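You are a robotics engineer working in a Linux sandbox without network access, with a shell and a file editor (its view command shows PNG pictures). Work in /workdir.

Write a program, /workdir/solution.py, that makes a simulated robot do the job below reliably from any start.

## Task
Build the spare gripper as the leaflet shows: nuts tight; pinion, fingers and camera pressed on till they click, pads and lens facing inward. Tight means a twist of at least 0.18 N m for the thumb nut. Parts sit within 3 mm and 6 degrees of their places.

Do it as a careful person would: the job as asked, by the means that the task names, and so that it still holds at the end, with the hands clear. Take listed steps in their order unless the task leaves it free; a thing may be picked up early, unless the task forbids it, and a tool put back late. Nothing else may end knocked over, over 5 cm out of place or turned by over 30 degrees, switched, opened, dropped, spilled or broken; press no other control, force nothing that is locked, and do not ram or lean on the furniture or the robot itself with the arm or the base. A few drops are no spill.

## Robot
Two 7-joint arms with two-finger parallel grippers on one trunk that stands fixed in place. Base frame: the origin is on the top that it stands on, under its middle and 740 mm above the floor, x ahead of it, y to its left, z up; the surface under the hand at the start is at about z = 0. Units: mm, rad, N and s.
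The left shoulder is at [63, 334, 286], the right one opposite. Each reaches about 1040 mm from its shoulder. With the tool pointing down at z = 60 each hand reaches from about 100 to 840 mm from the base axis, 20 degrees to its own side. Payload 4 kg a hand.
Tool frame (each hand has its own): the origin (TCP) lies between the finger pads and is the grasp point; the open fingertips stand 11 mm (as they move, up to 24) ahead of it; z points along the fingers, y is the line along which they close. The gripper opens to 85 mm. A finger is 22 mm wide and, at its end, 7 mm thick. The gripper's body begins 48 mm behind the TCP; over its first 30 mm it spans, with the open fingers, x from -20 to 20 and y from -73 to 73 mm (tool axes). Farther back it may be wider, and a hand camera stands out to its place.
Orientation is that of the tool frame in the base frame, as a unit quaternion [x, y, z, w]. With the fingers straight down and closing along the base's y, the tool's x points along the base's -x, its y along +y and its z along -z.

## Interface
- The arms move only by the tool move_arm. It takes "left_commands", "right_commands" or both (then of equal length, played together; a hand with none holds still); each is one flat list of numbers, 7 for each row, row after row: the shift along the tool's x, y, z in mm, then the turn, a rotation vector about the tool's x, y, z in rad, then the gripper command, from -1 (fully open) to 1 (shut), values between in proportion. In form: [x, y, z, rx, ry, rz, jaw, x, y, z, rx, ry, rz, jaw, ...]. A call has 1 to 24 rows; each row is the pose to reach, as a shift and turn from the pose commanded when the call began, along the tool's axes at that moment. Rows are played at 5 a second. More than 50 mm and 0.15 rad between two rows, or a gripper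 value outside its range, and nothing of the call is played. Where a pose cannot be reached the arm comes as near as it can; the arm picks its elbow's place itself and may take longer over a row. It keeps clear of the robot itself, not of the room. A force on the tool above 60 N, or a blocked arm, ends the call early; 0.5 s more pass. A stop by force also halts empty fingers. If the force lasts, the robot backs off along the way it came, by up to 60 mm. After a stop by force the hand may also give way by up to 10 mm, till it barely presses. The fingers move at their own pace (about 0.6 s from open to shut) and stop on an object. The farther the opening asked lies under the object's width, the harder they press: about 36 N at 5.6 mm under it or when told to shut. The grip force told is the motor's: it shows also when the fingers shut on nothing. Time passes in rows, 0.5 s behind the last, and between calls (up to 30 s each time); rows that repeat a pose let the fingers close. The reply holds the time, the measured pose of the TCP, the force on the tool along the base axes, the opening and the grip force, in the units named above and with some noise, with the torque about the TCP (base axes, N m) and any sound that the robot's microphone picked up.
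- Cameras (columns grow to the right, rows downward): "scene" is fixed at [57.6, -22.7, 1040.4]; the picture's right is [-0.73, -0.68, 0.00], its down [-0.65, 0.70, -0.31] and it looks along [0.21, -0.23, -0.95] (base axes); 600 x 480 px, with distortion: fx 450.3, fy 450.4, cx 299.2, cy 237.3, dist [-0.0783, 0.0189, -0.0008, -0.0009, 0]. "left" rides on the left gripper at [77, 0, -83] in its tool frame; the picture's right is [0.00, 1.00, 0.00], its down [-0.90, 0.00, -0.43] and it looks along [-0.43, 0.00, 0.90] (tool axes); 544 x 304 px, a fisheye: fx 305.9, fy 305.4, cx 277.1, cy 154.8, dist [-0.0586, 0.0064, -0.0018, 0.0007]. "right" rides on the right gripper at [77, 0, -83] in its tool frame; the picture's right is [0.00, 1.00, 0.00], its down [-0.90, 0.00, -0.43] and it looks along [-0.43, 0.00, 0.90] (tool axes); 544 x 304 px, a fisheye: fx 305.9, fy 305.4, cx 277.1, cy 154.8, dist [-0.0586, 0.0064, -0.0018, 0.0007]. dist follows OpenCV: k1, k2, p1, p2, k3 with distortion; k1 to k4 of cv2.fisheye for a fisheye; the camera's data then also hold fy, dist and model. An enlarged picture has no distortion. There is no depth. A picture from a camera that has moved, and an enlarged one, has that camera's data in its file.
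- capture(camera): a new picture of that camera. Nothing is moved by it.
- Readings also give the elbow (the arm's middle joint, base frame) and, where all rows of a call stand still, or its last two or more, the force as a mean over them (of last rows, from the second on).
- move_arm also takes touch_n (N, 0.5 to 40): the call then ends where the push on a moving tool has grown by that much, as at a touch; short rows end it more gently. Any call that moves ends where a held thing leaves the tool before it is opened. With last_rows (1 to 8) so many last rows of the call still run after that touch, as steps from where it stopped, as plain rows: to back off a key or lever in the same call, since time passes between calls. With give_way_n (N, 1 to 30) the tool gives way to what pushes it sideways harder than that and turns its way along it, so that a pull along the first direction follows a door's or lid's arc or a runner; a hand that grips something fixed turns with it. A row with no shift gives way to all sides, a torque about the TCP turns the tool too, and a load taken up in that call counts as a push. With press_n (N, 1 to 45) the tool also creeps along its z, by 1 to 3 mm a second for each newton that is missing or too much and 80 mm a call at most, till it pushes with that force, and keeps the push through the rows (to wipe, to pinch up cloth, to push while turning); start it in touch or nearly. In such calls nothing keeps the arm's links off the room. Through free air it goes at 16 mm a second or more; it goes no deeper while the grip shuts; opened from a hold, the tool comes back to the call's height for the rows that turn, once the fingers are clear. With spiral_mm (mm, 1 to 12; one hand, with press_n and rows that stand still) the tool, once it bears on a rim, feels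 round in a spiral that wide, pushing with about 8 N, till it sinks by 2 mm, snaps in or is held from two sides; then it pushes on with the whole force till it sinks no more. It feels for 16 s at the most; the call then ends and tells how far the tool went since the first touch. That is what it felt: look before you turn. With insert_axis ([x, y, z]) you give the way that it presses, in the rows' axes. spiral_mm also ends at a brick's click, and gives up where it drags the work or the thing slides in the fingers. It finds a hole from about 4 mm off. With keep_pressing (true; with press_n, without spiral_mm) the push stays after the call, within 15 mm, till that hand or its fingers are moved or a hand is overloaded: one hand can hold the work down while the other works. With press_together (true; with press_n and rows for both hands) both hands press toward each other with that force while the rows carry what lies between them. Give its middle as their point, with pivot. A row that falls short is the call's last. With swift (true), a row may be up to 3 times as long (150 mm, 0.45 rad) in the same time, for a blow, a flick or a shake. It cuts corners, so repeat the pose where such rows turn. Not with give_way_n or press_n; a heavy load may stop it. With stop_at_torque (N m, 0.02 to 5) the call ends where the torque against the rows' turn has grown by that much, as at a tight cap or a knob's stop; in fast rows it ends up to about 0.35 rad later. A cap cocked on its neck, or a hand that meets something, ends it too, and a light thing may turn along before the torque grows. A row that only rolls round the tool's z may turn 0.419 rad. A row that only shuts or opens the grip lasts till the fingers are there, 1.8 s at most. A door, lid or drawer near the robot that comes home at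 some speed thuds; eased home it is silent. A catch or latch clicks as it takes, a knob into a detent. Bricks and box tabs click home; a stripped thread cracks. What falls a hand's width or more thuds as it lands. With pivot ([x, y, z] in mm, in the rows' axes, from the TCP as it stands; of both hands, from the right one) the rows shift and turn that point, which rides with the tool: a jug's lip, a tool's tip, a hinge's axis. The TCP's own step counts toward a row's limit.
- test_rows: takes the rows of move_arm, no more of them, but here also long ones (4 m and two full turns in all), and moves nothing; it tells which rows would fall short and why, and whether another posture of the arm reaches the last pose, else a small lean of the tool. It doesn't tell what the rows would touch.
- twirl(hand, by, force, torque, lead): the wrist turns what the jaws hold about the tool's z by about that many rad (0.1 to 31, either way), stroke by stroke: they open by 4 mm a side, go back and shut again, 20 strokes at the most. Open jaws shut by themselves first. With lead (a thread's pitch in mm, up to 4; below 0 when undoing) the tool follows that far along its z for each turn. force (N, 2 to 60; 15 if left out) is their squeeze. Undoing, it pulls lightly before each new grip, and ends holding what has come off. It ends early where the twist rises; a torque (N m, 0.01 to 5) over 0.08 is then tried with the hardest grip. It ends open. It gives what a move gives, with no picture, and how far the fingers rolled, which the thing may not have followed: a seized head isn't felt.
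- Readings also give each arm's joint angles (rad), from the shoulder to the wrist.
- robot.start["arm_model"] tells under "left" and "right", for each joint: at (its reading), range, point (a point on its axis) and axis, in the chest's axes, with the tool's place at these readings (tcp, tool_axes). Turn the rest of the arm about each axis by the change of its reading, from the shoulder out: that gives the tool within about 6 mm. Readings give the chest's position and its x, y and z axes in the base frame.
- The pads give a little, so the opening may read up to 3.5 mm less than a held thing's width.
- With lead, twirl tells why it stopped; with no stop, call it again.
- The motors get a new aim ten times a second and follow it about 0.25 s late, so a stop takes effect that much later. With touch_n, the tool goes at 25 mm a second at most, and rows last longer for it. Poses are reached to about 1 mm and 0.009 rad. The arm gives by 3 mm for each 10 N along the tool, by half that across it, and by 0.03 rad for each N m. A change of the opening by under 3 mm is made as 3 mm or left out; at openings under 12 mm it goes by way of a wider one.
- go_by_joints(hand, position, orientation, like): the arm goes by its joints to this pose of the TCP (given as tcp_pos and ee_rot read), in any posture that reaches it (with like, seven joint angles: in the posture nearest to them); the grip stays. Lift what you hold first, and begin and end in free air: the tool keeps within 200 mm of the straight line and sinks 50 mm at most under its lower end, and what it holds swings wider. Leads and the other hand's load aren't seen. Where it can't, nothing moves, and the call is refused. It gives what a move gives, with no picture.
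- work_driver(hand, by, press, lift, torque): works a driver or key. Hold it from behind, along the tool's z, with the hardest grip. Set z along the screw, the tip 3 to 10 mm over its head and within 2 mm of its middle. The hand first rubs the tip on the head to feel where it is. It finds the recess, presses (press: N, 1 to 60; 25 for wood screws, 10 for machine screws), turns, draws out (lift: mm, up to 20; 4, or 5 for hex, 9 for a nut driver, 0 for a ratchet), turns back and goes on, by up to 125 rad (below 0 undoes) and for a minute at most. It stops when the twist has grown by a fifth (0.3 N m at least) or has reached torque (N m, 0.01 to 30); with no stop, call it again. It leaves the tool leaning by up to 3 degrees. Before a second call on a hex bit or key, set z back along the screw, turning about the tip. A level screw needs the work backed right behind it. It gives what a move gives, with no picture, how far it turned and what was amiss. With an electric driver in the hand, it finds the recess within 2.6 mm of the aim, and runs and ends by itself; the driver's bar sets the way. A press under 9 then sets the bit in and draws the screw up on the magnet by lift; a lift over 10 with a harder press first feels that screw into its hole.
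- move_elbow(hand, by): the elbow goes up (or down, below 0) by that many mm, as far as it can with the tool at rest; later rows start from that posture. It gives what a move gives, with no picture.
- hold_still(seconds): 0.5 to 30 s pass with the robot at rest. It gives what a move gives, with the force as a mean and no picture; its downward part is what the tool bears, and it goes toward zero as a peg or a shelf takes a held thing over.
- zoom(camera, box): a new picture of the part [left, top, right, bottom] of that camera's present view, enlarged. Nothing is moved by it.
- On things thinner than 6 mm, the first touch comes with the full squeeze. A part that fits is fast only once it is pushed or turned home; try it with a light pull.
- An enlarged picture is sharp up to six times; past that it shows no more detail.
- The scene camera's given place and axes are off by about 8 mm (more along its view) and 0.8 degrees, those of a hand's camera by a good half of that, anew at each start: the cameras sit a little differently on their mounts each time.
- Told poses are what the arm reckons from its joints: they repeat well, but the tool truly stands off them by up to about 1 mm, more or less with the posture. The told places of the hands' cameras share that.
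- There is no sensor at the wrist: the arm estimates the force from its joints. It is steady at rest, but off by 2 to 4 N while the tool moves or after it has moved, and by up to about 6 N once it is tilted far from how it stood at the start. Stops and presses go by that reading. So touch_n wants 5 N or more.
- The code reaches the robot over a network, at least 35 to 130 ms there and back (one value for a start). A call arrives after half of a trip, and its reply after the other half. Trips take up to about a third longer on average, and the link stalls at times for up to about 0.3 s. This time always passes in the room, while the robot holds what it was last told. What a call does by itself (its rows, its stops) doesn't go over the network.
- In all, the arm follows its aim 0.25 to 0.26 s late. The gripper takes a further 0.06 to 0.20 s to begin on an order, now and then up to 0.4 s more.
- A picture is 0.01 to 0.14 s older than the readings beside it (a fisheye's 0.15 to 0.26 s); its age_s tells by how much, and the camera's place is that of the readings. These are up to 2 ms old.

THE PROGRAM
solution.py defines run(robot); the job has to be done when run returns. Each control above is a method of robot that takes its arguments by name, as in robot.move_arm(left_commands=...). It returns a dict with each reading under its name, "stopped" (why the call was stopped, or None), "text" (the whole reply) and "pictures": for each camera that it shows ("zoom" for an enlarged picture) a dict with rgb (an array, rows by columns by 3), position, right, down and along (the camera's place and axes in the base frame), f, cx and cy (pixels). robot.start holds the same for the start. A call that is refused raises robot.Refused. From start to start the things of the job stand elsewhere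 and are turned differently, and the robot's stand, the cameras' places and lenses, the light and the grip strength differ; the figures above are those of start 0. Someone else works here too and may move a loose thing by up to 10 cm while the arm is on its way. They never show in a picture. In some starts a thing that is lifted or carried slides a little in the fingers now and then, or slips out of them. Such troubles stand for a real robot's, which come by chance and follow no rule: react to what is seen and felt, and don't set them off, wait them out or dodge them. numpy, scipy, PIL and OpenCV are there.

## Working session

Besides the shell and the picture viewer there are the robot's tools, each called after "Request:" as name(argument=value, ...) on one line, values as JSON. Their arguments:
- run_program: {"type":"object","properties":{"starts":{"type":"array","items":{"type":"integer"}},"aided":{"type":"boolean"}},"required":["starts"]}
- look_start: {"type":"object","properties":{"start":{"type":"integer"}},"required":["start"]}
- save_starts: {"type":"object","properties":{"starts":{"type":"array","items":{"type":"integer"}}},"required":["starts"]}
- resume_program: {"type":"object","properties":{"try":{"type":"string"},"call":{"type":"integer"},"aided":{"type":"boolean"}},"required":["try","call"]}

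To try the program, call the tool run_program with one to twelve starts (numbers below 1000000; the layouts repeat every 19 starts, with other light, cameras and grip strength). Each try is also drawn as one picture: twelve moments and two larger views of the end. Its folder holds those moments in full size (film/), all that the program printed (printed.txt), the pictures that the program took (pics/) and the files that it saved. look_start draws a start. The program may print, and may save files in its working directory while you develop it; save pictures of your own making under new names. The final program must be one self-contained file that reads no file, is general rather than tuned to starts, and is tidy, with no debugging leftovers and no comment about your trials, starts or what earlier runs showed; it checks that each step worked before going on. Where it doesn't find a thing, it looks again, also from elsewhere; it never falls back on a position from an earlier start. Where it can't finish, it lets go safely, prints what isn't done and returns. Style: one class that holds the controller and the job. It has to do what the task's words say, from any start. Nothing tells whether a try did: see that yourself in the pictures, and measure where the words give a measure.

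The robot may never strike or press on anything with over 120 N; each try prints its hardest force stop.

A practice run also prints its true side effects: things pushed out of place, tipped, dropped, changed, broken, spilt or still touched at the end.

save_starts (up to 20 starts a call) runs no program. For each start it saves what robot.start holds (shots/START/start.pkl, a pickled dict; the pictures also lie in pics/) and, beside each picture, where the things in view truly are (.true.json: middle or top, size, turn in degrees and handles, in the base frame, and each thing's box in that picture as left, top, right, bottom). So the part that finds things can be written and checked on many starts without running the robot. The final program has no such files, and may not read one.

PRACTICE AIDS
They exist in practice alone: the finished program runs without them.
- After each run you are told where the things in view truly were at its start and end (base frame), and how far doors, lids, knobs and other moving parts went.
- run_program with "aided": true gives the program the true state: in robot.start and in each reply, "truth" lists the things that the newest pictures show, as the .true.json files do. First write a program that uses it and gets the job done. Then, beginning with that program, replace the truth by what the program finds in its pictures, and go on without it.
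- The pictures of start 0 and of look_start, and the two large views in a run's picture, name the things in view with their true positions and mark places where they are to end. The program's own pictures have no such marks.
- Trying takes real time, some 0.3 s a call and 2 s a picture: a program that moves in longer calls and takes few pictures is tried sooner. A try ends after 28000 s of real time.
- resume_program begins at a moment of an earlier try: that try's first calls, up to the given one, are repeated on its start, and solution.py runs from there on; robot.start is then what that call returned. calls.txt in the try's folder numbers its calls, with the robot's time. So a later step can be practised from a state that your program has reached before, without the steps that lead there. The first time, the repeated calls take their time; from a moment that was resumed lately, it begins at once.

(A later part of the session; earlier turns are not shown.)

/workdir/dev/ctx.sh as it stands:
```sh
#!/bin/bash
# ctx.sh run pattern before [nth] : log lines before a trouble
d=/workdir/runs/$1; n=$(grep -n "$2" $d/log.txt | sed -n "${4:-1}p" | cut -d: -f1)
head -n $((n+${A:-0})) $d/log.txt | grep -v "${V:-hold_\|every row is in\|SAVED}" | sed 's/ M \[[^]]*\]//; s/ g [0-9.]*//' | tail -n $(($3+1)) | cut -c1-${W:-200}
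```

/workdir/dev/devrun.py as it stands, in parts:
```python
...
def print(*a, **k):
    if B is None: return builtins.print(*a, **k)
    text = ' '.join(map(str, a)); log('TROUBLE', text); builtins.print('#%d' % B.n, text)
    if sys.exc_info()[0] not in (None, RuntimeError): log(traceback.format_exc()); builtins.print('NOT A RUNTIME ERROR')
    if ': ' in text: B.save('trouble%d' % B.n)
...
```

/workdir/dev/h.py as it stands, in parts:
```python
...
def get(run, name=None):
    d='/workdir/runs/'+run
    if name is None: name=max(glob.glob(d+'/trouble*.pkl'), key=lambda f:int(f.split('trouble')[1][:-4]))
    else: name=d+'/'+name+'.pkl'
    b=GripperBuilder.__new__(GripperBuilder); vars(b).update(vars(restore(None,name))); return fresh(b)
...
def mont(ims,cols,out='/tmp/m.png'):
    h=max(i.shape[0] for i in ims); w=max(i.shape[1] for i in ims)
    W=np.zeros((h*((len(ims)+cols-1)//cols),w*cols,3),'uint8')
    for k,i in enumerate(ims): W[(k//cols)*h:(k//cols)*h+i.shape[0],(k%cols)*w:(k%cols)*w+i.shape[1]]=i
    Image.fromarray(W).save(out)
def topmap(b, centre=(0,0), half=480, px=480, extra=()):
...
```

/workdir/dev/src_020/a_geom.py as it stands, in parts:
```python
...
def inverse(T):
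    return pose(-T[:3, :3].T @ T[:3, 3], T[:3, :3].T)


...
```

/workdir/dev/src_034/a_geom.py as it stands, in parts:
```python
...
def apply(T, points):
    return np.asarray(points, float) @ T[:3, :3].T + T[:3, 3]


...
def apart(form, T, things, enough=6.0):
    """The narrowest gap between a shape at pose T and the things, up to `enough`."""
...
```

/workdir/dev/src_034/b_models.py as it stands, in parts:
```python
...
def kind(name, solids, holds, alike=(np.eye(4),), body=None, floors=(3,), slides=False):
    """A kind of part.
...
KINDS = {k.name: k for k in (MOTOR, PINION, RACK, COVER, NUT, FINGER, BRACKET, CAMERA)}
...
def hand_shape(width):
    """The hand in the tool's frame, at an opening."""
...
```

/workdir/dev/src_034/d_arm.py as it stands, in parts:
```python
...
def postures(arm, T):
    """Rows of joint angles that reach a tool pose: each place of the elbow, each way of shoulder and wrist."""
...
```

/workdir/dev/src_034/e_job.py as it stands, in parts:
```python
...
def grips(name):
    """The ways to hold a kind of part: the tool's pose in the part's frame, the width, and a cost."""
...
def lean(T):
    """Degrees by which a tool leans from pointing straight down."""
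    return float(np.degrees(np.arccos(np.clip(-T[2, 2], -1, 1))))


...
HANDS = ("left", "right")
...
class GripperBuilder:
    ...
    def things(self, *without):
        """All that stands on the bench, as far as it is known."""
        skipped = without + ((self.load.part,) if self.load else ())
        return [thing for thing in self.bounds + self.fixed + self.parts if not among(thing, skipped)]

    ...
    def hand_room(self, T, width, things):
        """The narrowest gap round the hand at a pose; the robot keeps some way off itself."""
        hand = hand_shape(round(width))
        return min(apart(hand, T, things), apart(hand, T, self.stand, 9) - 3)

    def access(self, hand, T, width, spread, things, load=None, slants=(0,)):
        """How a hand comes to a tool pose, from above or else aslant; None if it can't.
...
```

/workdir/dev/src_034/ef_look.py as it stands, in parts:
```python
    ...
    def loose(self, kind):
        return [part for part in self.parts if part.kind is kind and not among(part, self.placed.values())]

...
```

```bash
cd /workdir; grep -h DEV runs/034*/log.txt | cut -c1-150 | head -20; for r in 119 123 128 124; do ls runs/034_start$r/ | grep "noplan\|trouble" | tr '\n' ' '; echo; done; dev/ctx.sh 034_start119 "did not come up" 9 1 | cut -c1-220; dev/ctx.sh 034_start119 "did not come up" 14 2 | cut -c1-220;  dev/ctx.sh 034_start119 "no way" 6 1 | cut -c1-220
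```

```text
DEV 62 [ 1.21  0.49  0.    1.71 -0.    0.94 -0.43] [1.27 0.23] room 41 56
DEV 32 [ 2.26 -0.7   0.08  2.02 -0.06  1.48 -1.98] [28.15 21.41] room 32 32
DEV 22 [ 2.68 -0.41  0.24  1.92  0.04  1.5  -1.49] [15.73 11.38] room 63 63
DEV 23 [ 1.78 -0.62 -0.1   2.14  0.31  1.38 -1.29] [15.93 20.42] room 40 40
DEV 20 [ 2.54 -0.37  0.03  1.63  0.12  1.93 -1.45] [2.77 1.98] room 79 80
DEV 23 [ 1.7  -0.81  0.84  2.4   0.19  0.92 -1.46] [69.56 65.49] room 52 52
DEV 91 [1.12 0.42 0.   1.88 0.   0.84 0.45] [1.18 2.01] room 48 44
DEV 285 [ 1.03  0.3  -0.    2.07  0.    0.77 -2.6 ] [1.11 0.77] room 48 76
noplan211.pkl noplan226.pkl noplan242.pkl noplan256.pkl noplan272.pkl noplan290.pkl trouble143.pkl trouble196.pkl trouble211.pkl trouble226.pkl trouble242.pkl trouble256.pkl trouble272.pkl trouble290.pkl trouble295.pkl 
noplan194.pkl noplan209.pkl noplan228.pkl noplan253.pkl noplan271.pkl noplan294.pkl noplan318.pkl trouble170.pkl trouble194.pkl trouble209.pkl trouble228.pkl trouble253.pkl trouble271.pkl trouble294.pkl trouble318.pkl trouble325.pkl trouble80.pkl 
noplan239.pkl noplan286.pkl noplan298.pkl noplan319.pkl noplan331.pkl noplan353.pkl noplan365.pkl noplan386.pkl noplan398.pkl trouble162.pkl trouble227.pkl trouble239.pkl trouble286.pkl trouble298.pkl trouble319.pkl trouble331.pkl trouble353.pkl trouble365.pkl trouble386.pkl trouble398.pkl trouble404.pkl 
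noplan624.pkl noplan636.pkl noplan648.pkl trouble624.pkl trouble636.pkl trouble648.pkl 
  #134 274.70 go_by l  [-304.23   36.82  104.98] lean 23 F [2.0, -0.6, 1.5] w 85.20 [ 1.38  0.94  0.04  1.09  0.16  1.45 -2.68] 
  #135 276.40 move_ l  [-304.13   36.92  104.98] lean 22 F [2.0, -0.5, 1.5] w 42.40  
  #137 277.50 move_ l  [-304.13   36.92  104.98] lean 22 F [2.2, -0.6, 1.5] w 42.40  
fit 52 motor share 0.85 len 226 change [ 0.46  0.04 -0.16 -0.05 -0.15  0.05]
  #139 278.40 move_ l  [-304.13   36.92  104.98] lean 22 F [2.2, -0.6, 1.4] w 42.40  
  #140 281.60 move_ l {'touch_n': 10} [-304.33   36.62   49.58] lean 23 F [2.6, 1.8, 0.7] w 42.40  
  #141 282.80 move_ l  [-304.23   36.62   49.88] lean 22 F [2.7, 2.0, 1.0] w 30.00  
  #142 284.30 move_ l {'touch_n': 18} [-303.43   36.72   70.78] lean 22 F [0.2, 1.1, 0.6] w 30.00  
  #143 285.50 move_ l  [-303.83   36.32  105.88] lean 22 F [1.4, 1.2, 1.4] w 20.80  
TROUBLE motor: the motor did not come up with the hand
LOCATED motor [-306.97   38.81   27.55] tilt 9 TRUE [-0.1 -0.5 -0.2] tilt 9
plan 8.04 left leans 14.37 22.50 w 30 gc 0.55 hov 130 to [ 0. -0. 24.] cpu 7.85
  #185 400.70 go_by r  [ 29.09  88.92 343.29] lean 0 F [0.1, 1.0, 2.6] w 85.20 [-0.57 -0.09  0.09  1.83  0.01  1.4   0.78] 
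  #186 406.10 go_by r  [  72.01 -338.98  420.43] lean 0 F [0.2, -0.5, 1.1] w 85.20 [-2.19 -0.04  0.16  1.53  0.01  1.65 -0.  ] 
  #187 409.70 go_by l  [-313.75   32.16  176.38] lean 14 F [-0.2, 0.3, -0.2] w 24.80 [ 1.34  0.71 -0.05  1.28  0.21  1.34  0.47] 
  #188 410.70 move_ l  [-313.85   32.16  176.68] lean 14 F [-0.4, -0.1, -0.3] w 42.00  
  #190 412.30 move_ l  [-312.33   36.74  101.88] lean 14 F [0.1, 0.5, 1.7] w 42.00  
fit 67 motor share 0.85 len 279 change [ 0.24  0.14  0.02  0.06 -0.05  0.04]
  #192 413.20 move_ l  [-312.43   36.64  102.18] lean 14 F [0.2, 0.6, 1.6] w 42.00  
  #193 416.20 move_ l {'touch_n': 10} [-311.73   38.84   46.78] lean 14 F [2.7, 0.8, 0.1] w 42.00  
  #194 417.70 move_ l  [-311.83   38.84   46.88] lean 14 F [2.8, 0.8, 0.5] w 30.00  
  #195 419.30 move_ l {'touch_n': 18} [-311.63   38.04   66.88] lean 14 F [1.9, 0.9, 1.2] w 30.00  
  #196 420.80 move_ l  [-312.04   35.35  125.28] lean 14 F [2.5, 0.9, 0.8] w 0.00  stopped in row 6 (left hand): the held thing left the tool; the commanded pose is now the measured one
STOPPED 196 move_arm stopped in row 6 (left hand): the held thing left the tool; the commanded pose is now the measured one
TROUBLE motor: the motor did not come up with the hand
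  #209 448.50 go_by l  [-312.41  -73.75  128.39] lean 30 F [2.7, -1.8, 2.0] w 24.80 [ 1.71  0.77 -0.05  1.45  0.52  1.24  2.74] 
ident 70 [-320.  -15.   18.] ['motor'] motor 0.83/245 motor 0.59/66 TRUE [ 0.4 -0.3 -0. ] tilt 90 cpu 1.34
fit 71 motor share 0.84 len 749 change [-0.51  0.64  0.85  3.21  0.32 -0.57]
fit 72 motor share 0.46 len 679 change [-0.04 -0.11 -0.75 -1.14  0.14  0.12]
fit 73 motor share 0.46 len 679 change [ 0.04  0.11 -0.75  1.14 -0.14  0.12]
LOCATED motor [-318.8    -4.56   19.38] tilt 90 TRUE [ 0.3 -0.3 -0. ] tilt 90
TROUBLE motor: no way to grip the motor
```

```bash
cd /workdir; sed -n 1,144p src/b_models.py
```

```text
# ---------------------------------------------------------------- the kit
# The housing's frame: origin on the table under the motor's axis, x along the racks, y toward the bracket.

HALF = turn(Z, 180)
OVER = turn(X, 180)


def moved(T, solids):
    return [(apply(T, corners), paint) for corners, paint in solids]


def doubled(solids):
    """Solids together with their copies half a turn round z."""
    return solids + moved(HALF, solids)


def hold(centre, across, width, depths, skews=(0,)):
    """A place to grip: the axis that the jaws close along, and how far their tips may lie past and beside a centre."""
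    ahead = -Z if across[2] == 0 else X
    return Record(T=pose(centre, np.c_[np.cross(across, ahead), across, ahead]), width=width,
                  offsets=[(rank, skew, depth) for rank, depth in enumerate(depths) for skew in skews])


def kind(name, solids, holds, alike=(np.eye(4),), body=None, floors=(3,), slides=False):
    """A kind of part.

    alike lists the turns that leave it the same, body is a plainer shape for keeping clear, and floors are the
    heights that it may lie at: on the bench, or in a stand of its own. Some kinds slide along x once they are fitted.
    Its flips are the half turns that leave its first solid the same, so that they are easily mistaken for it.
    """
    form = shape(body or solids)
    counts = np.ceil((form.high - form.low) / 29)
    cell = (form.high - form.low) / counts
    balls = form.low + cell * (np.array(list(np.ndindex(*counts.astype(int)))) + 0.5)
    centre = shift(*solids[0][0].mean(0))
    flips = [centre @ turn(axis, 180) @ inverse(centre) for axis in (X, Y, Z)]
    return Record(name=name, look=shape(solids), paint=solids[0][1], form=form, holds=holds, alike=list(alike),
                  flips=[flip for flip in flips if not any(np.allclose(flip, same, atol=0.01) for same in alike)],
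                  balls=balls, ball_radius=np.linalg.norm(cell) / 2, top=(0, 0, form.high[2]),
                  period=360 / sum(same[2, 2] > 0 for same in alike), floors=floors, slides=slides)


def wheel(count, height):
    return [turn(Z, 360 * k / count) @ flip for flip in (np.eye(4), shift(z=height) @ OVER) for k in range(count)]


STUD_X, SOCKET_Y, MAT_TOP = 74.1, 60.1, 6.0
HOUSING = shape([(c, "metal") for c in (
    box(-94.6, 94.6, -49.3, 74.1, MAT_TOP, 18), box(-22.9, 22.9, -28, 28, 18, 23.6),
    box(-17.9, -12.5, 51.2, 69.1, 18, 41.6), box(12.5, 17.9, 51.2, 69.1, 18, 41.6),
    box(-12.5, 12.5, 51.2, 55.7, 18, 41.6), box(-12.5, 12.5, 64.5, 69.1, 18, 41.6))] + doubled([(c, "metal") for c in (
        box(22.9, 86, -28, 28, 18, 61.8), box(48.8, 86, -28, 28, 61.8, 72), box(22.5, 49.9, 24, 28, 61.8, 72, top=1),
        box(22.5, 49.9, -28, -24, 61.8, 72, top=1), box(22.5, 49.9, -13, -7.55, 61.8, 69, top=1),
        box(-22.9, 22.9, 15.5, 20.6, 23.6, 30.5, top=1), lathe([(3, 72), (3, 86.2), (2, 87.2)], x=STUD_X))]))

MOTOR = kind("motor",
             [(box(-22, 22, -15, 15, 0, 35.2, foot=1.5, steep=1.5), "dark"), (disc(7.1, 35.2, 38.2), "steel"),
              (lathe([(3, 38.2), (3, 45), (2, 46.4)]), "steel")]
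             + doubled([(box(-17.1, 17.1, 15, 15.05, 13.3, 25.6), "label")]),
             [hold((x, 0, 24), Y, 30, (9, 3)) for x in (0, -9, 9)] + [hold((0, 0, 20), X, 44, (9, 3))],
             alike=[np.eye(4), HALF])
TOOTH = np.array([[x, y, z] for z in (0, 9) for x, y in ((11.3, -1.46), (11.3, 1.46), (13.27, 0.54), (13.27, -0.54))])
PINION = kind("pinion",
              [(disc(11.6, 0, 9, sides=20), "brass"), (disc(3.3, -0.03, 9.03), "hole")]
              + [(apply(turn(Z, 18 * k), TOOTH), "brass") for k in range(20)],
              [hold((0, 0, 4.5), apply(turn(Z, yaw), Y), 26, (3.5, 2.3, 1.1, -0.2), (0, -4, 4, -8, 8))
               for yaw in (0, 9)],
              alike=wheel(20, 9), body=[(disc(13, 0, 9, sides=20), "brass")])
RACK = kind("rack",
            [(box(-8, 76.1, -23.6, -13.2, 0, 9.1, foot=1), "cream"),
             (box(-8, 8.1, -14.2, 7.1, 0, 9.1, foot=1), "cream"),
             (box(-6, 6, -6, 6, 9.1, 32.1, top=1.45, steep=1.6), "cream")],
            [hold((0, 0, 21), axis, 12, (9, 6, 3)) for axis in (Y, X)]
            + [hold((36, -17.7, 4.5), Y, 11.6, (3.3, 2, 0.5, -1), (0, -7, 7))],
            slides=True)
COVER = kind("cover",
             [(box(-86, 86, -27.8, 27.8, 0, 5), "dark")]
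             + doubled([(disc(3.8, -0.03, 5.03, x=STUD_X), "hole"), (box(20.4, 47.7, -7.3, 7.3, -0.03, 5.03), "hole")]),
             [hold((0, 0, 2.5), Y, 56, (7, 4, 1.2, -0.5))],
             alike=wheel(2, 5), floors=(18, 3))
NUT = kind("nut",
           [(disc(13.1, 5, 16, sides=12), "steel"), (disc(7, 0, 5), "steel"), (disc(3.3, -0.03, 16.03), "hole")],
           [hold((0, 0, 9), apply(turn(Z, 15), Y), 25.2, (6.5, 4.5, 2.5, 0.5))],
           alike=wheel(12, 16)[:12])
FINGER = kind("finger",
              [(box(-10.9, 10.9, -10.9, 10.9, 0, 20.8), "orange"), (box(8.9, 11.7, -8.4, 8.4, 36.3, 66.6), "dark"),
               (np.array(slab(-10.85, 8.9, -8.6, 8.6, 20.8) + slab(2.1, 8.9, -8.6, 8.6, 67.7)), "orange"),
               (box(-6.4, 6.4, -6.4, 6.4, -0.03, 1), "hole")],
              [hold((3, 0, 46), Y, 17.7, (13, 6))] + [hold((0, 0, 13), axis, 22, (7, 4, 1)) for axis in (X, Y)],
              slides=True)
BRACKET = kind("bracket",
               [(box(-12, 12, -4, 4, 0, 65), "blue"), (box(-6, 6, -4, 4, 65, 75, top=1.15, steep=1.6), "blue")],
               [hold((0, 0, 52), X, 24, (12, 2.8, 1.5, 0), (0, -4, 4, -7, 7)), hold((0, 0, 52), Y, 8, (12,))],
               alike=[np.eye(4), HALF], floors=(9, 3))
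CAMERA = kind("camera",
              [(box(-18.9, 18.9, -11.9, 11.9, 0, 29.9), "grey"), (box(-6.4, 6.4, -4.4, 4.4, -0.03, 1), "hole"),
               (apply(shift(z=18) @ turn(X, 90), disc(9, 11.9, 17, sides=24)), "dark")],
              [hold((0, 0, 16), X, 38, (9, 4)), hold((0, 0, 15), Z, 30, (9, 4))])

KINDS = {k.name: k for k in (MOTOR, PINION, RACK, COVER, NUT, FINGER, BRACKET, CAMERA)}


@lru_cache(maxsize=None)
def rests(name):
    """The poses in which a kind of part can lie on a level top, with its middle over the origin."""
    kind, found = KINDS[name], []
    solids = [corners for corners, paint in kind.form.solids if paint != "hole"]
    corners = np.concatenate(solids)
    centre = np.average([c.mean(0) for c in solids], 0, [ConvexHull(c).volume for c in solids])
    for plane in sorted(ConvexHull(corners).equations, key=lambda plane: plane[2]):
        T = aligning(plane[:3], -Z)
        points = apply(T, corners)
        foot = ConvexHull(points[points[:, 2] < points[:, 2].min() + 0.1, :2], qhull_options="QJ")
        steady = (foot.equations @ np.r_[apply(T, centre)[:2], 1]).max() < -0.7
        if steady and all(angle(same[:3, :3] @ plane[:3], -P[2, :3]) > 8 for P in found for same in kind.alike):
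            found.append(shift(*-apply(T, kind.form.middle)[:2], -points[:, 2].min()) @ T)
    return found


def spins(kind):
    """Turns from which to begin a fit: a wheel's teeth or flats may stand anywhere between two like turns."""
    return [turn(Z, kind.period * k / 3) for k in range(3 if len(kind.alike) > 4 else 1)]


def nearest_alike(kind, T, wanted):
    """The same pose of a part, named so that it lies nearest to a wanted one."""
    return max((T @ same for same in kind.alike), key=lambda P: np.trace(P[:3, :3].T @ wanted[:3, :3]))


def step(name, part, seat, entry, caught, on=None, button=None, thread=0.0):
    """A step of the leaflet.

    The seat is given in the frame of the housing, or of the part of the step named by `on`. The part meets its
    guides `entry` over the seat, and they hold it from `caught` on. It is clicked home by a push on its `button`,
    or screwed down by `thread`.
    """
    return Record(name=name, kind=part, seat=seat, entry=entry, caught=caught, on=on, button=button, thread=thread)


STEPS = [step("motor", MOTOR, shift(z=24), 48, 4.5),
         step("pinion", PINION, shift(z=38.4), 9, 4.5, "motor", (0, 0, 9)),
         step("first rack", RACK, shift(-34, 0, 62), 11, 5),
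         step("second rack", RACK, HALF @ shift(-34, 0, 62), 11, 5),
         step("cover", COVER, shift(z=72), 22, 8),
```

```bash
cd /workdir; cat > /tmp/t4.py <<'E'
exec(open('/workdir/dev/h.py').read())
ims=[]
for run,n,k in (('034_start119',211,'motor'),('034_start123',194,'pinion'),('034_start128',286,'rack'),('034_start128',239,'rack'),('034_start124',624,'finger')):
    b=get(run,'noplan%d'%n)
    p=max(b.loose(KINDS[k]),key=lambda p:p.tries); c=apply(inverse(b.site),apply(p.T,p.form.middle)); print(run,c,(inverse(b.site)@p.T).round(2), [apply(inverse(b.site),a.shoulder).round() for a in b.arms.values()])
    ims.append(topmap(b,c[:2],200,400,[p]))
mont(ims,3)
E
python /tmp/t4.py
```

```text
034_start119 [-318.8    -4.56   19.38] [[  -0.98   -0.19   -0.04 -317.8 ]
 [   0.04    0.     -1.     18.62]
 [   0.19   -0.98    0.01   19.27]
 [   0.      0.      0.      1.  ]] [array([-800., -125.,  286.]), array([-140., -127.,  286.])]
034_start123 [-307.64  -43.38    6.18] [[   0.82   -0.57   -0.   -307.64]
 [   0.57    0.82    0.    -43.39]
 [  -0.     -0.      1.      1.68]
 [   0.      0.      0.      1.  ]] [array([-412.,  187.,  287.]), array([  55., -279.,  286.])]
034_start128 [-39.68 112.77  14.71] [[  1.    -0.03  -0.04 -73.35]
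 [ -0.05  -0.64  -0.77 121.41]
 [ -0.     0.77  -0.64  31.36]
 [  0.     0.     0.     1.  ]] [array([-400., -177.,  287.]), array([ 260., -177.,  287.])]
034_start128 [-39.87 112.53  15.29] [[  1.    -0.03  -0.03 -73.57]
 [ -0.04  -0.64  -0.77 121.05]
 [ -0.     0.77  -0.64  31.92]
 [  0.     0.     0.     1.  ]] [array([-400., -177.,  287.]), array([ 260., -177.,  287.])]
034_start124 [ 57.67 -81.1   16.94] [[  0.66   0.06   0.75  32.09]
 [  0.75  -0.04  -0.66 -59.08]
 [ -0.01   1.    -0.07  19.31]
 [  0.     0.     0.     1.  ]] [array([-460.,  239.,  287.]), array([   6., -228.,  287.])]
```

View /tmp/m.png

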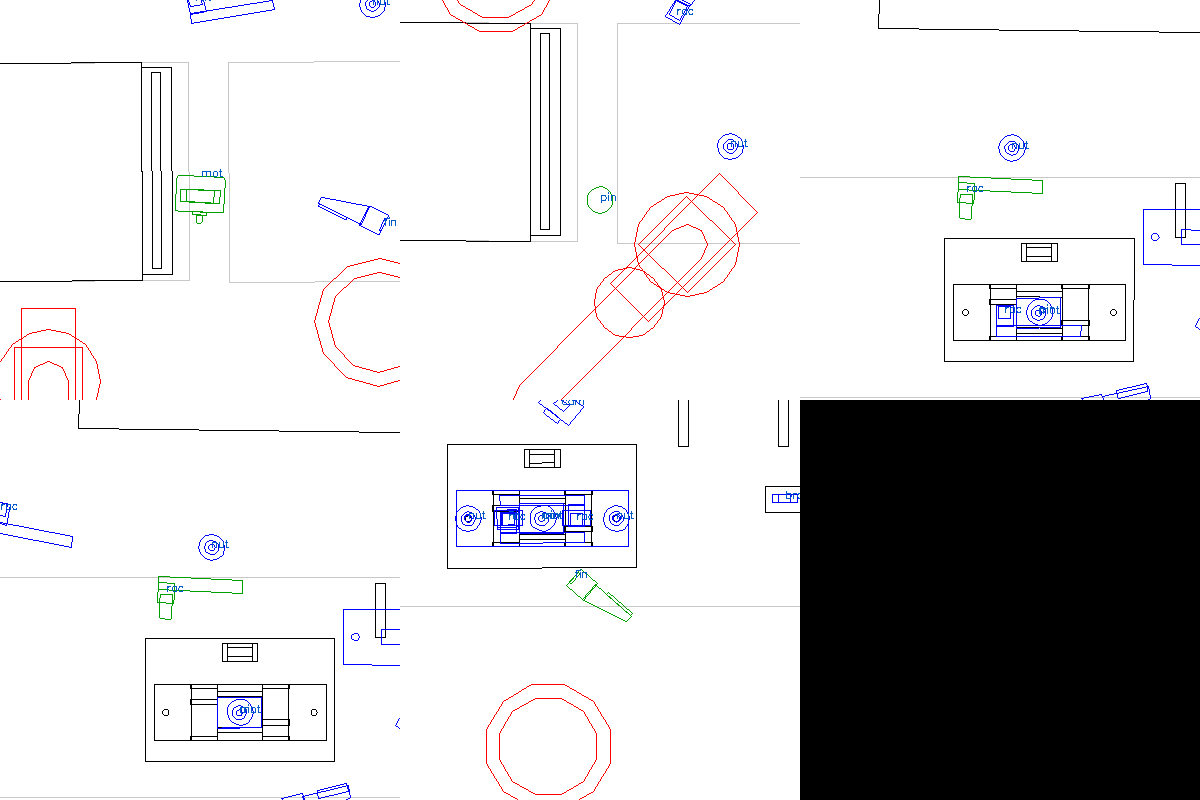

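```bash
cd /workdir; cat dev/t_plan.py; cat src/a_geom.py | sed -n 75,161p; cat > /tmp/t5.py <<'E'
exec(open('/workdir/dev/h.py').read())
from collections import Counter
for run,n,k in (('034_start119',211,'motor'),('034_start123',194,'pinion'),('034_start128',286,'rack'),('034_start124',624,'finger')):
    b=get(run,'noplan%d'%n); b.failed=[]
    p=max(b.loose(KINDS[k]),key=lambda p:p.tries); things=b.things(p); C=Counter(); best=[]
    for g in grips(k):
        for same in p.kind.alike:
            T=p.T@same@g.T
            if lean(T)>75: continue
            fl=min(apart(hand_shape(round(o)),T,b.floors,1) for o in (g.width,g.width+12))
            r12=b.hand_room(T,g.width+12,things); r5=b.hand_room(T,g.width+5,things)
            reach=[len(postures(b.arms[h],T))>0 for h in HANDS]
            acc=[bool(b.access(h,T,g.width,12,things,Record(part=p,grip=g.T),(0,35,-35))) for h in HANDS]
            best.append((min(fl*5,r5),round(lean(T)),g.width,round(fl,1),round(r12,1),round(r5,1),reach,acc))
    print(run,len(best))
    for r in sorted(best,reverse=True)[:6]: print('  ',r[1:])
E
python /tmp/t5.py
```

```text
exec(open('/workdir/dev/h.py').read())
import re
by={}
for f in sorted(glob.glob('/workdir/runs/*/getting_ready.pkl')):
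    s=int(re.search(r'start(\d+)',f).group(1)); by[s%19]=f.split('/')[-2]
def sim(k, only=None):
    b=get(by[k],'getting_ready'); b.failed=[]; b.shunned=[]; out=[]; tot=time.process_time()
    for st in STEPS:
        loose=b.loose(st.kind)
        if not loose: out.append(st.name+': MISSING'); 
        part=loose[0] if loose else Record(kind=st.kind, form=st.kind.form)
        if loose and (not only or st.kind.name in only):
            txt='%s t%.0f:'%(st.name.replace('first ','1').replace('second ','2')[:5], angle(part.T[:3,2],Z))
            for n in range(5):
                t=time.process_time()
                p=b.plan(part, shift(z=st.thread)@b.seat_of(st))
                if not p: txt+=' NONE(%.0fs)'%(time.process_time()-t); break
                h=gap(p.take.T,p.take.hover)[0]; dt=time.process_time()-t
                txt+=' %.0f/%.0f'%(lean(p.take.T),lean(p.put.T))+' c%.0f'%p.cost+(' g%.1f'%p.grip.cost if p.grip.cost>.9 else '')+(' h%.0f'%h if h>101 else '')+(' slant' if angle(p.take.hover[:3,3]-p.take.over[:3,3],upward(p.take.T))>5 else '')+(' (%.0fs)'%dt if dt>4 else '')
                if gap(p.target,b.seat_of(st))[0]<15: break
                part.T=p.target; part.regrips+=1; txt+=' ->t%.0f'%angle(part.T[:3,2],Z)
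            out.append(txt)
        part.T=b.seat_of(st); b.placed[st.name]=part
        if not loose: b.parts.append(part)
    print(k,'%.0fs'%(time.process_time()-tot),' | '.join(out),flush=True)
if __name__=='__main__':
    only=[a for a in sys.argv[1:] if not a.isdigit()]
    for k in [int(a) for a in sys.argv[1:] if a.isdigit()] or sorted(by): sim(k,only)
def slab(x0, x1, y0, y1, z):
    return [[x0, y0, z], [x1, y0, z], [x1, y1, z], [x0, y1, z]]


def box(x0, x1, y0, y1, z0, z1, top=0.0, foot=0.0, steep=1.0):
    """Corners of a box whose upper or lower rim may be chamfered."""
    corners = slab(x0, x1, y0, y1, z0 + steep * foot) + slab(x0, x1, y0, y1, z1 - steep * top)
    for c, z in ((top, z1), (foot, z0)):
        if c:
            corners += slab(x0 + c, x1 - c, y0 + c, y1 - c, z)
    return np.array(corners, float)


def lathe(levels, x=0.0, y=0.0, sides=16):
    """Corners of a round solid, given as (radius, height) pairs."""
    a = np.arange(sides) * 2 * np.pi / sides
    return np.concatenate([np.c_[x + r * np.cos(a), y + r * np.sin(a), np.full(sides, z)] for r, z in levels])


def disc(r, z0, z1, x=0.0, y=0.0, sides=16):
    return lathe([(r, z0), (r, z1)], x, y, sides)


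def shape(solids):
    """A shape from (corners, paint) pairs: its face planes, its edges as pairs of corners, and beads along them."""
    planes, starts, paints, edges, frames, count = [], [], [], [], [], 0
    for corners, paint in solids:
        hull = ConvexHull(corners)
        faces = np.array([e for i, e in enumerate(hull.equations)
                          if not (np.abs(hull.equations[:i] - e).max(1) < 1e-4).any()])
        on = np.abs(corners @ faces[:, :3].T + faces[:, 3]) < 1e-3
        shared = on.astype(int) @ on.T
        pairs = np.argwhere(np.triu(shared, 1) >= 2)
        edges += list(count + pairs)
        frames.append(np.concatenate([np.linspace(a, b, 2 + int(np.linalg.norm(b - a) / 4))
                                      for a, b in corners[pairs]]))
        starts.append(len(planes))
        planes += list(faces)
        paints += [paint] * len(faces)
        count += len(corners)
    corners = np.concatenate([c for c, _ in solids])
    beads = np.unique(np.concatenate(frames).round(1), axis=0)
    low, high = corners.min(0), corners.max(0)
    return Record(solids=solids, corners=corners, planes=np.array(planes), starts=np.array(starts),
                  paints=np.array(paints), edges=np.array(edges), frames=frames, beads=beads,
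                  low=low, high=high, middle=(low + high) / 2, radius=np.linalg.norm(high - low) / 2)


def crown(form, depth):
    """The corners that lie less than a depth under a shape's top."""
    return form.corners[form.corners[:, 2] > form.high[2] - depth]


def cast(form, origin, rays):
    """Where rays from one origin first meet a shape: the multiple of each ray (inf for a miss) and the face."""
    slope = (rays @ form.planes[:, :3].T).astype(np.float32)
    slope[np.abs(slope) < 1e-7] = 1e-7
    t = -(form.planes[:, :3] @ origin + form.planes[:, 3]).astype(np.float32) / slope
    entering = np.where(slope < 0, t, -np.inf)
    enter = np.maximum.reduceat(entering, form.starts, axis=1)
    leave = np.minimum.reduceat(np.where(slope > 0, t, np.inf), form.starts, axis=1)
    enter[(enter > leave) | (enter <= 0)] = np.inf
    first, reach = enter.argmin(1), enter.min(1)
    owner = np.searchsorted(form.starts, np.arange(len(form.planes)), side="right") - 1
    return reach, np.where(owner == first[:, None], entering, -np.inf).argmax(1)


def clearance(form, T, points, enough):
    """How far points lie outside of a shape at pose T, at least; negative inside, and rough beyond `enough`."""
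    local = (points - T[:3, 3]) @ T[:3, :3]
    room = np.sqrt(np.maximum(np.abs(local - form.middle) - (form.high - form.middle), 0) ** 2 @ np.ones(3))
    near = room < enough
    if near.any():
        heights = form.planes[:, :3] @ local[near].T + form.planes[:, 3:]
        faces = np.maximum.reduceat(heights, form.starts, axis=0).min(0)
        room[near] = np.where(room[near] > 0, np.maximum(room[near], faces), faces)
    return room


def apart(form, T, things, enough=6.0):
    """The narrowest gap between a shape at pose T and the things, up to `enough`."""
    least, beads, middle = enough, apply(T, form.beads), apply(T, [form.middle])
    for thing in things:
        if clearance(thing.form, thing.T, middle, 0)[0] < form.radius:
            least = min(least, clearance(thing.form, thing.T, beads, enough).min(),
                        clearance(form, T, apply(thing.T, thing.form.beads), enough).min())
    return least
034_start119 76
   (32, 44, 1, np.float64(-4.3), np.float64(-4.2), [True, True], [False, False])
   (32, 44, 1, np.float64(-4.3), np.float64(-4.2), [True, True], [False, False])
   (13, 44, 1, np.float64(-4.2), np.float64(-4.3), [True, False], [False, False])
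   (13, 44, 1, np.float64(-4.2), np.float64(-4.3), [True, False], [False, False])
   (25, 44, 1, np.float64(-4.5), np.float64(-4.3), [True, False], [False, False])
   (25, 44, 1, np.float64(-4.5), np.float64(-4.3), [True, False], [False, False])
034_start123 15680
   (38, 26, np.float64(-0.6), np.float64(-3.5), np.float64(-1.4), [False, True], [False, False])
   (38, 26, np.float64(-0.6), np.float64(-3.5), np.float64(-1.4), [False, True], [False, False])
   (30, 26, np.float64(-0.6), np.float64(-3.9), np.float64(-1.9), [False, True], [False, False])
   (30, 26, np.float64(-0.6), np.float64(-3.9), np.float64(-1.9), [False, True], [False, False])
   (45, 26, np.float64(-0.6), np.float64(-2.4), np.float64(-0.8), [False, True], [False, False])
   (45, 26, np.float64(-0.6), np.float64(-2.4), np.float64(-0.8), [False, True], [False, False])
034_start128 384
   (54, 11.6, np.float64(-1.5), np.float64(-4.8), np.float64(-4.5), [True, True], [False, False])
   (54, 11.6, np.float64(-1.5), np.float64(-4.8), np.float64(-4.5), [True, True], [False, False])
   (54, 11.6, np.float64(-1.5), np.float64(-4.7), np.float64(-4.7), [False, True], [False, False])
   (54, 11.6, np.float64(-1.5), np.float64(-4.7), np.float64(-4.7), [False, True], [False, False])
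   (51, 11.6, np.float64(-1.7), np.float64(-4.4), np.float64(-4.3), [True, True], [False, False])
   (51, 11.6, np.float64(-1.7), np.float64(-4.4), np.float64(-4.3), [True, True], [False, False])
034_start124 120
   (49, 22, 1, np.float64(0.4), np.float64(2.0), [False, False], [False, False])
   (49, 22, 1, np.float64(0.3), np.float64(2.0), [False, False], [False, False])
   (42, 22, 1, np.float64(0.2), np.float64(2.0), [False, False], [False, False])
   (42, 22, 1, np.float64(0.2), np.float64(2.0), [False, False], [False, False])
   (57, 22, 1, np.float64(0.2), np.float64(1.8), [False, True], [False, False])
   (64, 22, 1, np.float64(0.2), np.float64(1.6), [False, True], [False, False])
```

```bash
cd /workdir; grep -n "cover" runs/034_start120/log.txt | grep -v "^.*fit " | cut -c1-200 | sed -n 1,70p
```

```text
38:ident 3 [ -38. -217.   15.] ['motor', 'rack', 'cover', 'nut', 'camera'] rack 0.90/167 rack 0.50/-1 cover 0.47/-2 TRUE [ 0.6  0.1 -0.9] tilt 0 cpu 2.86
39:ident 4 [ -65. -109.   15.] ['motor', 'rack', 'cover', 'nut', 'camera'] motor 0.86/159 motor 0.74/97 camera 0.73/52 TRUE [-0.2 -0.  -0.1] tilt 9 cpu 3.42
44:ident 7 [203.  88.  15.] ['motor', 'cover', 'camera'] cover 0.94/274 cover 0.94/274 cover 0.77/162 TRUE [0.2 0.3 1. ] tilt 0 cpu 1.81
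45:ident 8 [ 48. 204.  15.] ['motor', 'rack', 'cover', 'nut', 'camera'] rack 0.87/158 rack 0.52/10 cover -1.21/-0 TRUE [ 0.1  0.7 -1. ] tilt 0 cpu 2.12
46:ident 9 [ 173. -114.   15.] ['motor', 'rack', 'cover', 'nut', 'camera'] camera 0.88/96 camera 0.76/62 cover -1.21/-0 TRUE [1.2 0.8 1.7] tilt 0 cpu 2.35
48:ident 11 [317. -57.  15.] ['motor', 'cover', 'nut', 'camera'] nut 0.42/-6 nut 0.12/-17 camera 0.32/-32 TRUE [-273.6  386.2   -3.7] tilt 0 cpu 2.32
298:===== cover 459.20
303:ident 68 [203.  88.  21.] ['cover'] cover 0.84/531 cover 0.84/531 cover 0.42/-106 TRUE [-0.6  0.8  1.9] tilt 0 cpu 1.66
305:LOCATED cover [204.23  88.14  19.68] tilt 0 TRUE [-0.6  0.8  1.9] tilt 0
323:TROUBLE cover: the left arm did not come to its posture (stopped: stopped (left hand): the held thing left the tool; the commanded pose is now the measured one)
329:ident 73 [122.  76.  15.] ['motor', 'cover'] motor 0.66/19 motor 0.68/19 cover 0.06/-60 TRUE [-122.    32.3   25.1] tilt 0 cpu 1.27
330:ident 74 [321. -63.  15.] ['motor', 'cover', 'camera'] camera 0.50/0 camera 0.40/-23 cover 0.30/-30 TRUE [-126.1   63.5    2.8] tilt 0 cpu 1.57
331:ident 75 [246. 100.  15.] ['motor', 'cover'] cover -1.21/-0 cover -1.21/-0 cover -1.21/-0 TRUE [-225.4  206.5   36.3] tilt 48 cpu 0.45
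335:ident 77 [125.  66.  15.] ['motor', 'cover'] cover 0.23/-22 motor 0.44/-27 motor 0.40/-28 TRUE [ 26.9 -19.6 -48.8] tilt 48 cpu 1.37
346:ident 81 [246. 102.  15.] ['motor', 'rack', 'cover', 'nut', 'camera'] motor -0.35/-0 motor -0.96/-0 rack -1.19/-0 TRUE [-275.2  150.8   24.9] tilt 0 cpu 1.26
355:ident 84 [245. 102.  15.] ['motor', 'cover'] cover -0.09/-20 cover -0.10/-21 cover -0.45/-45 TRUE [-155.2  165.8    6.1] tilt 48 cpu 0.71
356:ident 85 [136. 110.  15.] ['motor', 'cover', 'nut', 'camera'] cover -0.59/-0 cover -0.57/-0 nut -1.09/-0 TRUE [-9.4 17.6 43.2] tilt 48 cpu 1.49
374:ident 89 [362. 523.  15.] ['motor', 'cover', 'camera'] camera 0.35/-25 camera 0.24/-49 cover 0.22/-87 TRUE [-607.9 -341.7   -3.6] tilt 0 cpu 1.75
375:ident 90 [244. 100.  15.] ['motor', 'rack', 'cover', 'nut', 'camera'] rack -1.20/-0 rack -1.21/-0 cover -0.59/-0 TRUE [-155.4   82.9   58.7] tilt 0 cpu 1.24
376:ident 91 [325. -56.  15.] ['motor', 'cover', 'nut', 'camera'] camera 0.50/1 nut 0.50/0 cover -0.79/-0 TRUE [-128.    62.9   -5.6] tilt 0 cpu 1.72
377:ident 92 [362. 457.  15.] ['motor', 'cover', 'nut'] motor -1.21/-0 motor -1.20/-0 nut -1.09/-0 TRUE [-568.4 -110.5   22.3] tilt 0 cpu 1.25
378:ident 93 [133. 115.  15.] ['motor', 'rack', 'cover', 'nut', 'camera'] motor 0.10/-0 camera -0.58/-0 camera -0.60/-0 TRUE [-162.7   43.9   24.2] tilt 0 cpu 1.65
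391:ident 96 [130.  54.  15.] ['motor', 'cover'] motor 0.39/-34 motor 0.34/-56 cover 0.20/-73 TRUE [-111.1   47.7   25.5] tilt 0 cpu 1.68
395:ident 98 [-266.  534.   15.] ['motor', 'rack', 'cover', 'nut', 'camera'] cover -1.21/-0 cover -0.58/-0 cover 0.03/-12 TRUE [ -30.7 -643.8   11.1] tilt 48 cpu 2.23
396:ident 99 [-68. 533.  15.] ['motor', 'rack', 'cover', 'nut', 'camera'] cover 0.45/-5 camera 0.41/-7 nut 0.15/-11 TRUE [-302.1 -424.1   44.4] tilt 48 cpu 2.51
406:ident 102 [121.  77.  15.] ['motor', 'cover'] motor 0.59/33 motor 0.52/4 cover 0.20/-44 TRUE [-119.7   34.4   24. ] tilt 0 cpu 1.28
407:ident 103 [482. 532.  15.] ['motor', 'rack', 'cover', 'nut', 'camera'] cover -0.30/-32 rack 0.41/-35 camera 0.28/-39 TRUE [-591.9 -124.    47.1] tilt 48 cpu 2.33
408:ident 104 [316. -59.  15.] ['motor', 'cover', 'nut', 'camera'] cover -1.21/-0 cover -1.21/-0 nut 0.37/-9 TRUE [  4.1 286.5  35.8] tilt 48 cpu 1.54
409:ident 105 [244.  99.  15.] ['motor', 'rack', 'cover', 'nut', 'camera'] rack -0.22/-25 nut -0.08/-25 rack -0.24/-27 TRUE [-298.5  127.7   32.7] tilt 0 cpu 0.85
413:ident 107 [-392.  242.   15.] ['motor', 'cover', 'nut', 'camera'] cover -1.21/-0 cover -1.20/-0 nut -1.07/-0 TRUE [ 214.7 -399.3  -47.7] tilt 48 cpu 1.55
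417:ident 109 [120.  62.  15.] ['motor', 'cover'] motor 0.56/16 motor 0.48/-4 cover 0.41/-33 TRUE [-127.2   38.7   19.4] tilt 0 cpu 1.50
418:ident 110 [244.  94.  15.] ['motor', 'rack', 'cover', 'nut', 'camera'] motor -1.21/-0 motor -1.21/-0 rack -1.20/-0 TRUE [-289.7  128.5   26.1] tilt 0 cpu 1.23
419:ident 111 [ 11. 154.  15.] ['motor', 'cover', 'nut', 'camera'] cover -1.21/-0 nut 0.24/-32 cover -0.83/-40 TRUE [  85.2 -145.6   34.2] tilt 48 cpu 1.11
423:ident 113 [327. -71.  15.] ['motor', 'cover'] motor 0.40/-26 motor 0.36/-31 cover 0.01/-78 TRUE [-172.1  283.9   26.5] tilt 0 cpu 1.08
436:ident 116 [176. -89.  15.] ['motor', 'cover'] cover -1.21/-0 cover -1.21/-0 cover -1.21/-0 TRUE [ 72.9 108.2  36.6] tilt 48 cpu 0.58
438:TROUBLE cover: no cover was found
444:ident 118 [120.  66.  15.] ['motor', 'cover'] cover 0.45/-4 motor 0.47/-6 cover 0.44/-15 TRUE [-30.7  27.5 -47.3] tilt 48 cpu 1.11
445:ident 119 [ 172. -115.   15.] ['motor', 'rack', 'cover', 'nut', 'camera'] camera 0.84/94 camera 0.73/55 cover -1.21/-0 TRUE [0.5 0.5 1. ] tilt 0 cpu 2.26
447:ident 121 [244. 100.  15.] ['motor', 'cover'] motor -1.21/-0 motor -1.21/-0 cover 0.05/-37 TRUE [-222.2  169.5   24.6] tilt 0 cpu 0.58
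449:ident 123 [302. -52.  15.] ['motor', 'cover', 'camera'] cover -1.21/-0 cover -1.21/-0 cover -1.21/-0 TRUE [-203.3  314.7   35.4] tilt 48 cpu 1.22
451:ident 125 [321. -68.  15.] ['motor', 'cover', 'camera'] cover -1.20/-0 cover -1.21/-0 cover -1.20/-0 TRUE [-183.3  328.7   35.6] tilt 48 cpu 1.44
460:ident 130 [119.  61.  15.] ['motor', 'cover'] motor 0.56/15 motor 0.53/7 cover 0.23/-52 TRUE [-126.8   43.    17.5] tilt 0 cpu 1.41
461:ident 131 [314. -49.  15.] ['motor', 'cover', 'nut', 'camera'] cover -0.83/-0 cover -1.20/-0 cover -1.19/-0 TRUE [-40.3 170.8   3. ] tilt 48 cpu 1.67
462:ident 132 [243. 100.  15.] ['motor', 'rack', 'cover', 'nut', 'camera'] cover -1.19/-0 cover -1.21/-0 cover -1.20/-0 TRUE [-68.8  54.3  31.8] tilt 48 cpu 1.09
476:ident 136 [325. -66.  15.] ['motor', 'cover'] cover 0.23/-39 motor 0.30/-56 motor 0.24/-60 TRUE [-121.8  225.9    7. ] tilt 48 cpu 0.98
480:ident 138 [130.  93.  15.] ['motor', 'cover', 'camera'] cover 0.37/-28 cover 0.26/-57 camera 0.12/-61 TRUE [-34.   30.5   6.4] tilt 48 cpu 1.07
481:ident 139 [244.  98.  15.] ['motor', 'cover', 'nut', 'camera'] cover -0.62/-0 cover -0.60/-0 nut -0.41/-13 TRUE [-95.7 152.7  30.3] tilt 48 cpu 1.09
482:ident 140 [364. 424.  15.] ['motor', 'cover', 'nut'] motor -1.21/-0 motor -1.21/-0 nut -1.09/-0 TRUE [-533.3  -61.6   18.7] tilt 0 cpu 1.10
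495:ident 143 [ 72. 110.  15.] ['motor', 'cover'] cover 0.61/43 cover 0.60/40 motor 0.57/22 TRUE [-29.1 -51.   31.3] tilt 48 cpu 1.38
500:ident 145 [-211.  527.   15.] ['motor', 'rack', 'cover', 'nut', 'camera'] cover 0.42/-21 cover 0.40/-25 cover 0.23/-28 TRUE [ -92.7 -610.2   47.6] tilt 48 cpu 2.40
501:ident 146 [-386.  448.   15.] ['motor', 'cover', 'nut'] cover -1.21/-0 cover -0.59/-0 cover -0.77/-0 TRUE [  27.4 -685.1   34.8] tilt 48 cpu 1.10
508:ident 149 [120.  72.  15.] ['motor', 'cover'] motor 0.49/-2 motor 0.43/-18 cover 0.25/-46 TRUE [-124.2   31.1   29.1] tilt 0 cpu 1.19
509:ident 150 [246. 101.  15.] ['motor', 'cover', 'camera'] motor -1.21/-0 motor -0.60/-0 cover -1.21/-0 TRUE [-269.7  139.7   20.6] tilt 0 cpu 0.76
513:ident 152 [325. -70.  15.] ['motor', 'cover', 'camera'] cover -1.21/-0 cover -1.21/-0 cover -1.21/-0 TRUE [-182.2  369.7   36. ] tilt 48 cpu 1.08
525:ident 156 [125.  65.  15.] ['motor', 'cover'] motor 0.47/-7 motor 0.45/-15 cover 0.36/-20 TRUE [-132.    43.6   24.1] tilt 0 cpu 1.14
526:ident 157 [246. 106.  15.] ['motor', 'cover', 'camera'] motor 0.13/-10 motor 0.10/-11 camera -0.14/-12 TRUE [-220.   117.    26.8] tilt 0 cpu 1.15
530:ident 159 [318. -56.  15.] ['motor', 'cover', 'camera'] camera 0.45/-12 camera 0.42/-23 motor 0.34/-69 TRUE [-127.6   62.9   -4.4] tilt 0 cpu 1.60
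531:ident 160 [246. 100.  15.] ['motor', 'cover', 'nut', 'camera'] cover -1.18/-0 cover -1.21/-0 cover -1.20/-0 TRUE [-94.8 129.3   6.9] tilt 48 cpu 0.56
545:ident 164 [323. -57.  15.] ['motor', 'cover', 'nut', 'camera'] nut 0.50/0 nut 0.37/-0 camera 0.43/-14 TRUE [-273.2  390.5   -0.2] tilt 0 cpu 1.68
546:ident 165 [361. 512.  15.] ['motor', 'cover', 'nut', 'camera'] nut -0.54/-0 nut -1.06/-0 camera 0.30/-15 TRUE [-582.5   81.4   -1.2] tilt 0 cpu 1.77
547:ident 166 [364. 473.  15.] ['motor', 'cover', 'nut'] motor -0.57/-0 motor -1.21/-0 nut -1.09/-0 TRUE [-593.  -126.7   20.4] tilt 0 cpu 1.26
549:TROUBLE cover: no cover was found
555:ident 168 [ 172. -113.   15.] ['motor', 'rack', 'cover', 'nut', 'camera'] camera 0.82/58 camera 0.72/40 rack -1.21/-0 TRUE [-1.4  1.   0.4] tilt 0 cpu 2.01
556:ident 169 [122.  76.  15.] ['motor', 'cover'] motor 0.49/-2 motor 0.45/-8 cover 0.11/-46 TRUE [-118.5   37.    20. ] tilt 0 cpu 1.11
558:ident 171 [320. -63.  15.] ['motor', 'cover', 'camera'] camera 0.47/-8 motor 0.36/-31 motor 0.37/-35 TRUE [-128.2   64.1    0.4] tilt 0 cpu 1.36
559:ident 172 [246. 101.  15.] ['motor', 'cover', 'camera'] cover -1.21/-0 cover -1.21/-0 cover -1.21/-0 TRUE [-250.   181.9   36.2] tilt 48 cpu 0.49
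578:ident 180 [246. 104.  15.] ['motor', 'rack', 'cover', 'nut', 'camera'] rack -1.20/-0 cover -1.20/-0 cover -1.21/-0 TRUE [-255.2  165.8   67.4] tilt 0 cpu 1.19
579:ident 181 [325. -50.  15.] ['motor', 'cover', 'nut', 'camera'] nut -0.76/-0 cover 0.02/-16 camera 0.25/-23 TRUE [-306.6  322.8    0.8] tilt 0 cpu 1.76
583:ident 183 [-235.  532.   15.] ['motor', 'rack', 'cover', 'nut', 'camera'] cover 0.33/-25 nut 0.16/-28 cover 0.38/-30 TRUE [ -71.7 -651.3   42.7] tilt 48 cpu 2.71
587:ident 185 [135.  46.  15.] ['motor', 'cover'] motor 0.51/5 motor 0.49/-4 cover 0.26/-59 TRUE [-126.2   49.5   23.6] tilt 0 cpu 1.47
```

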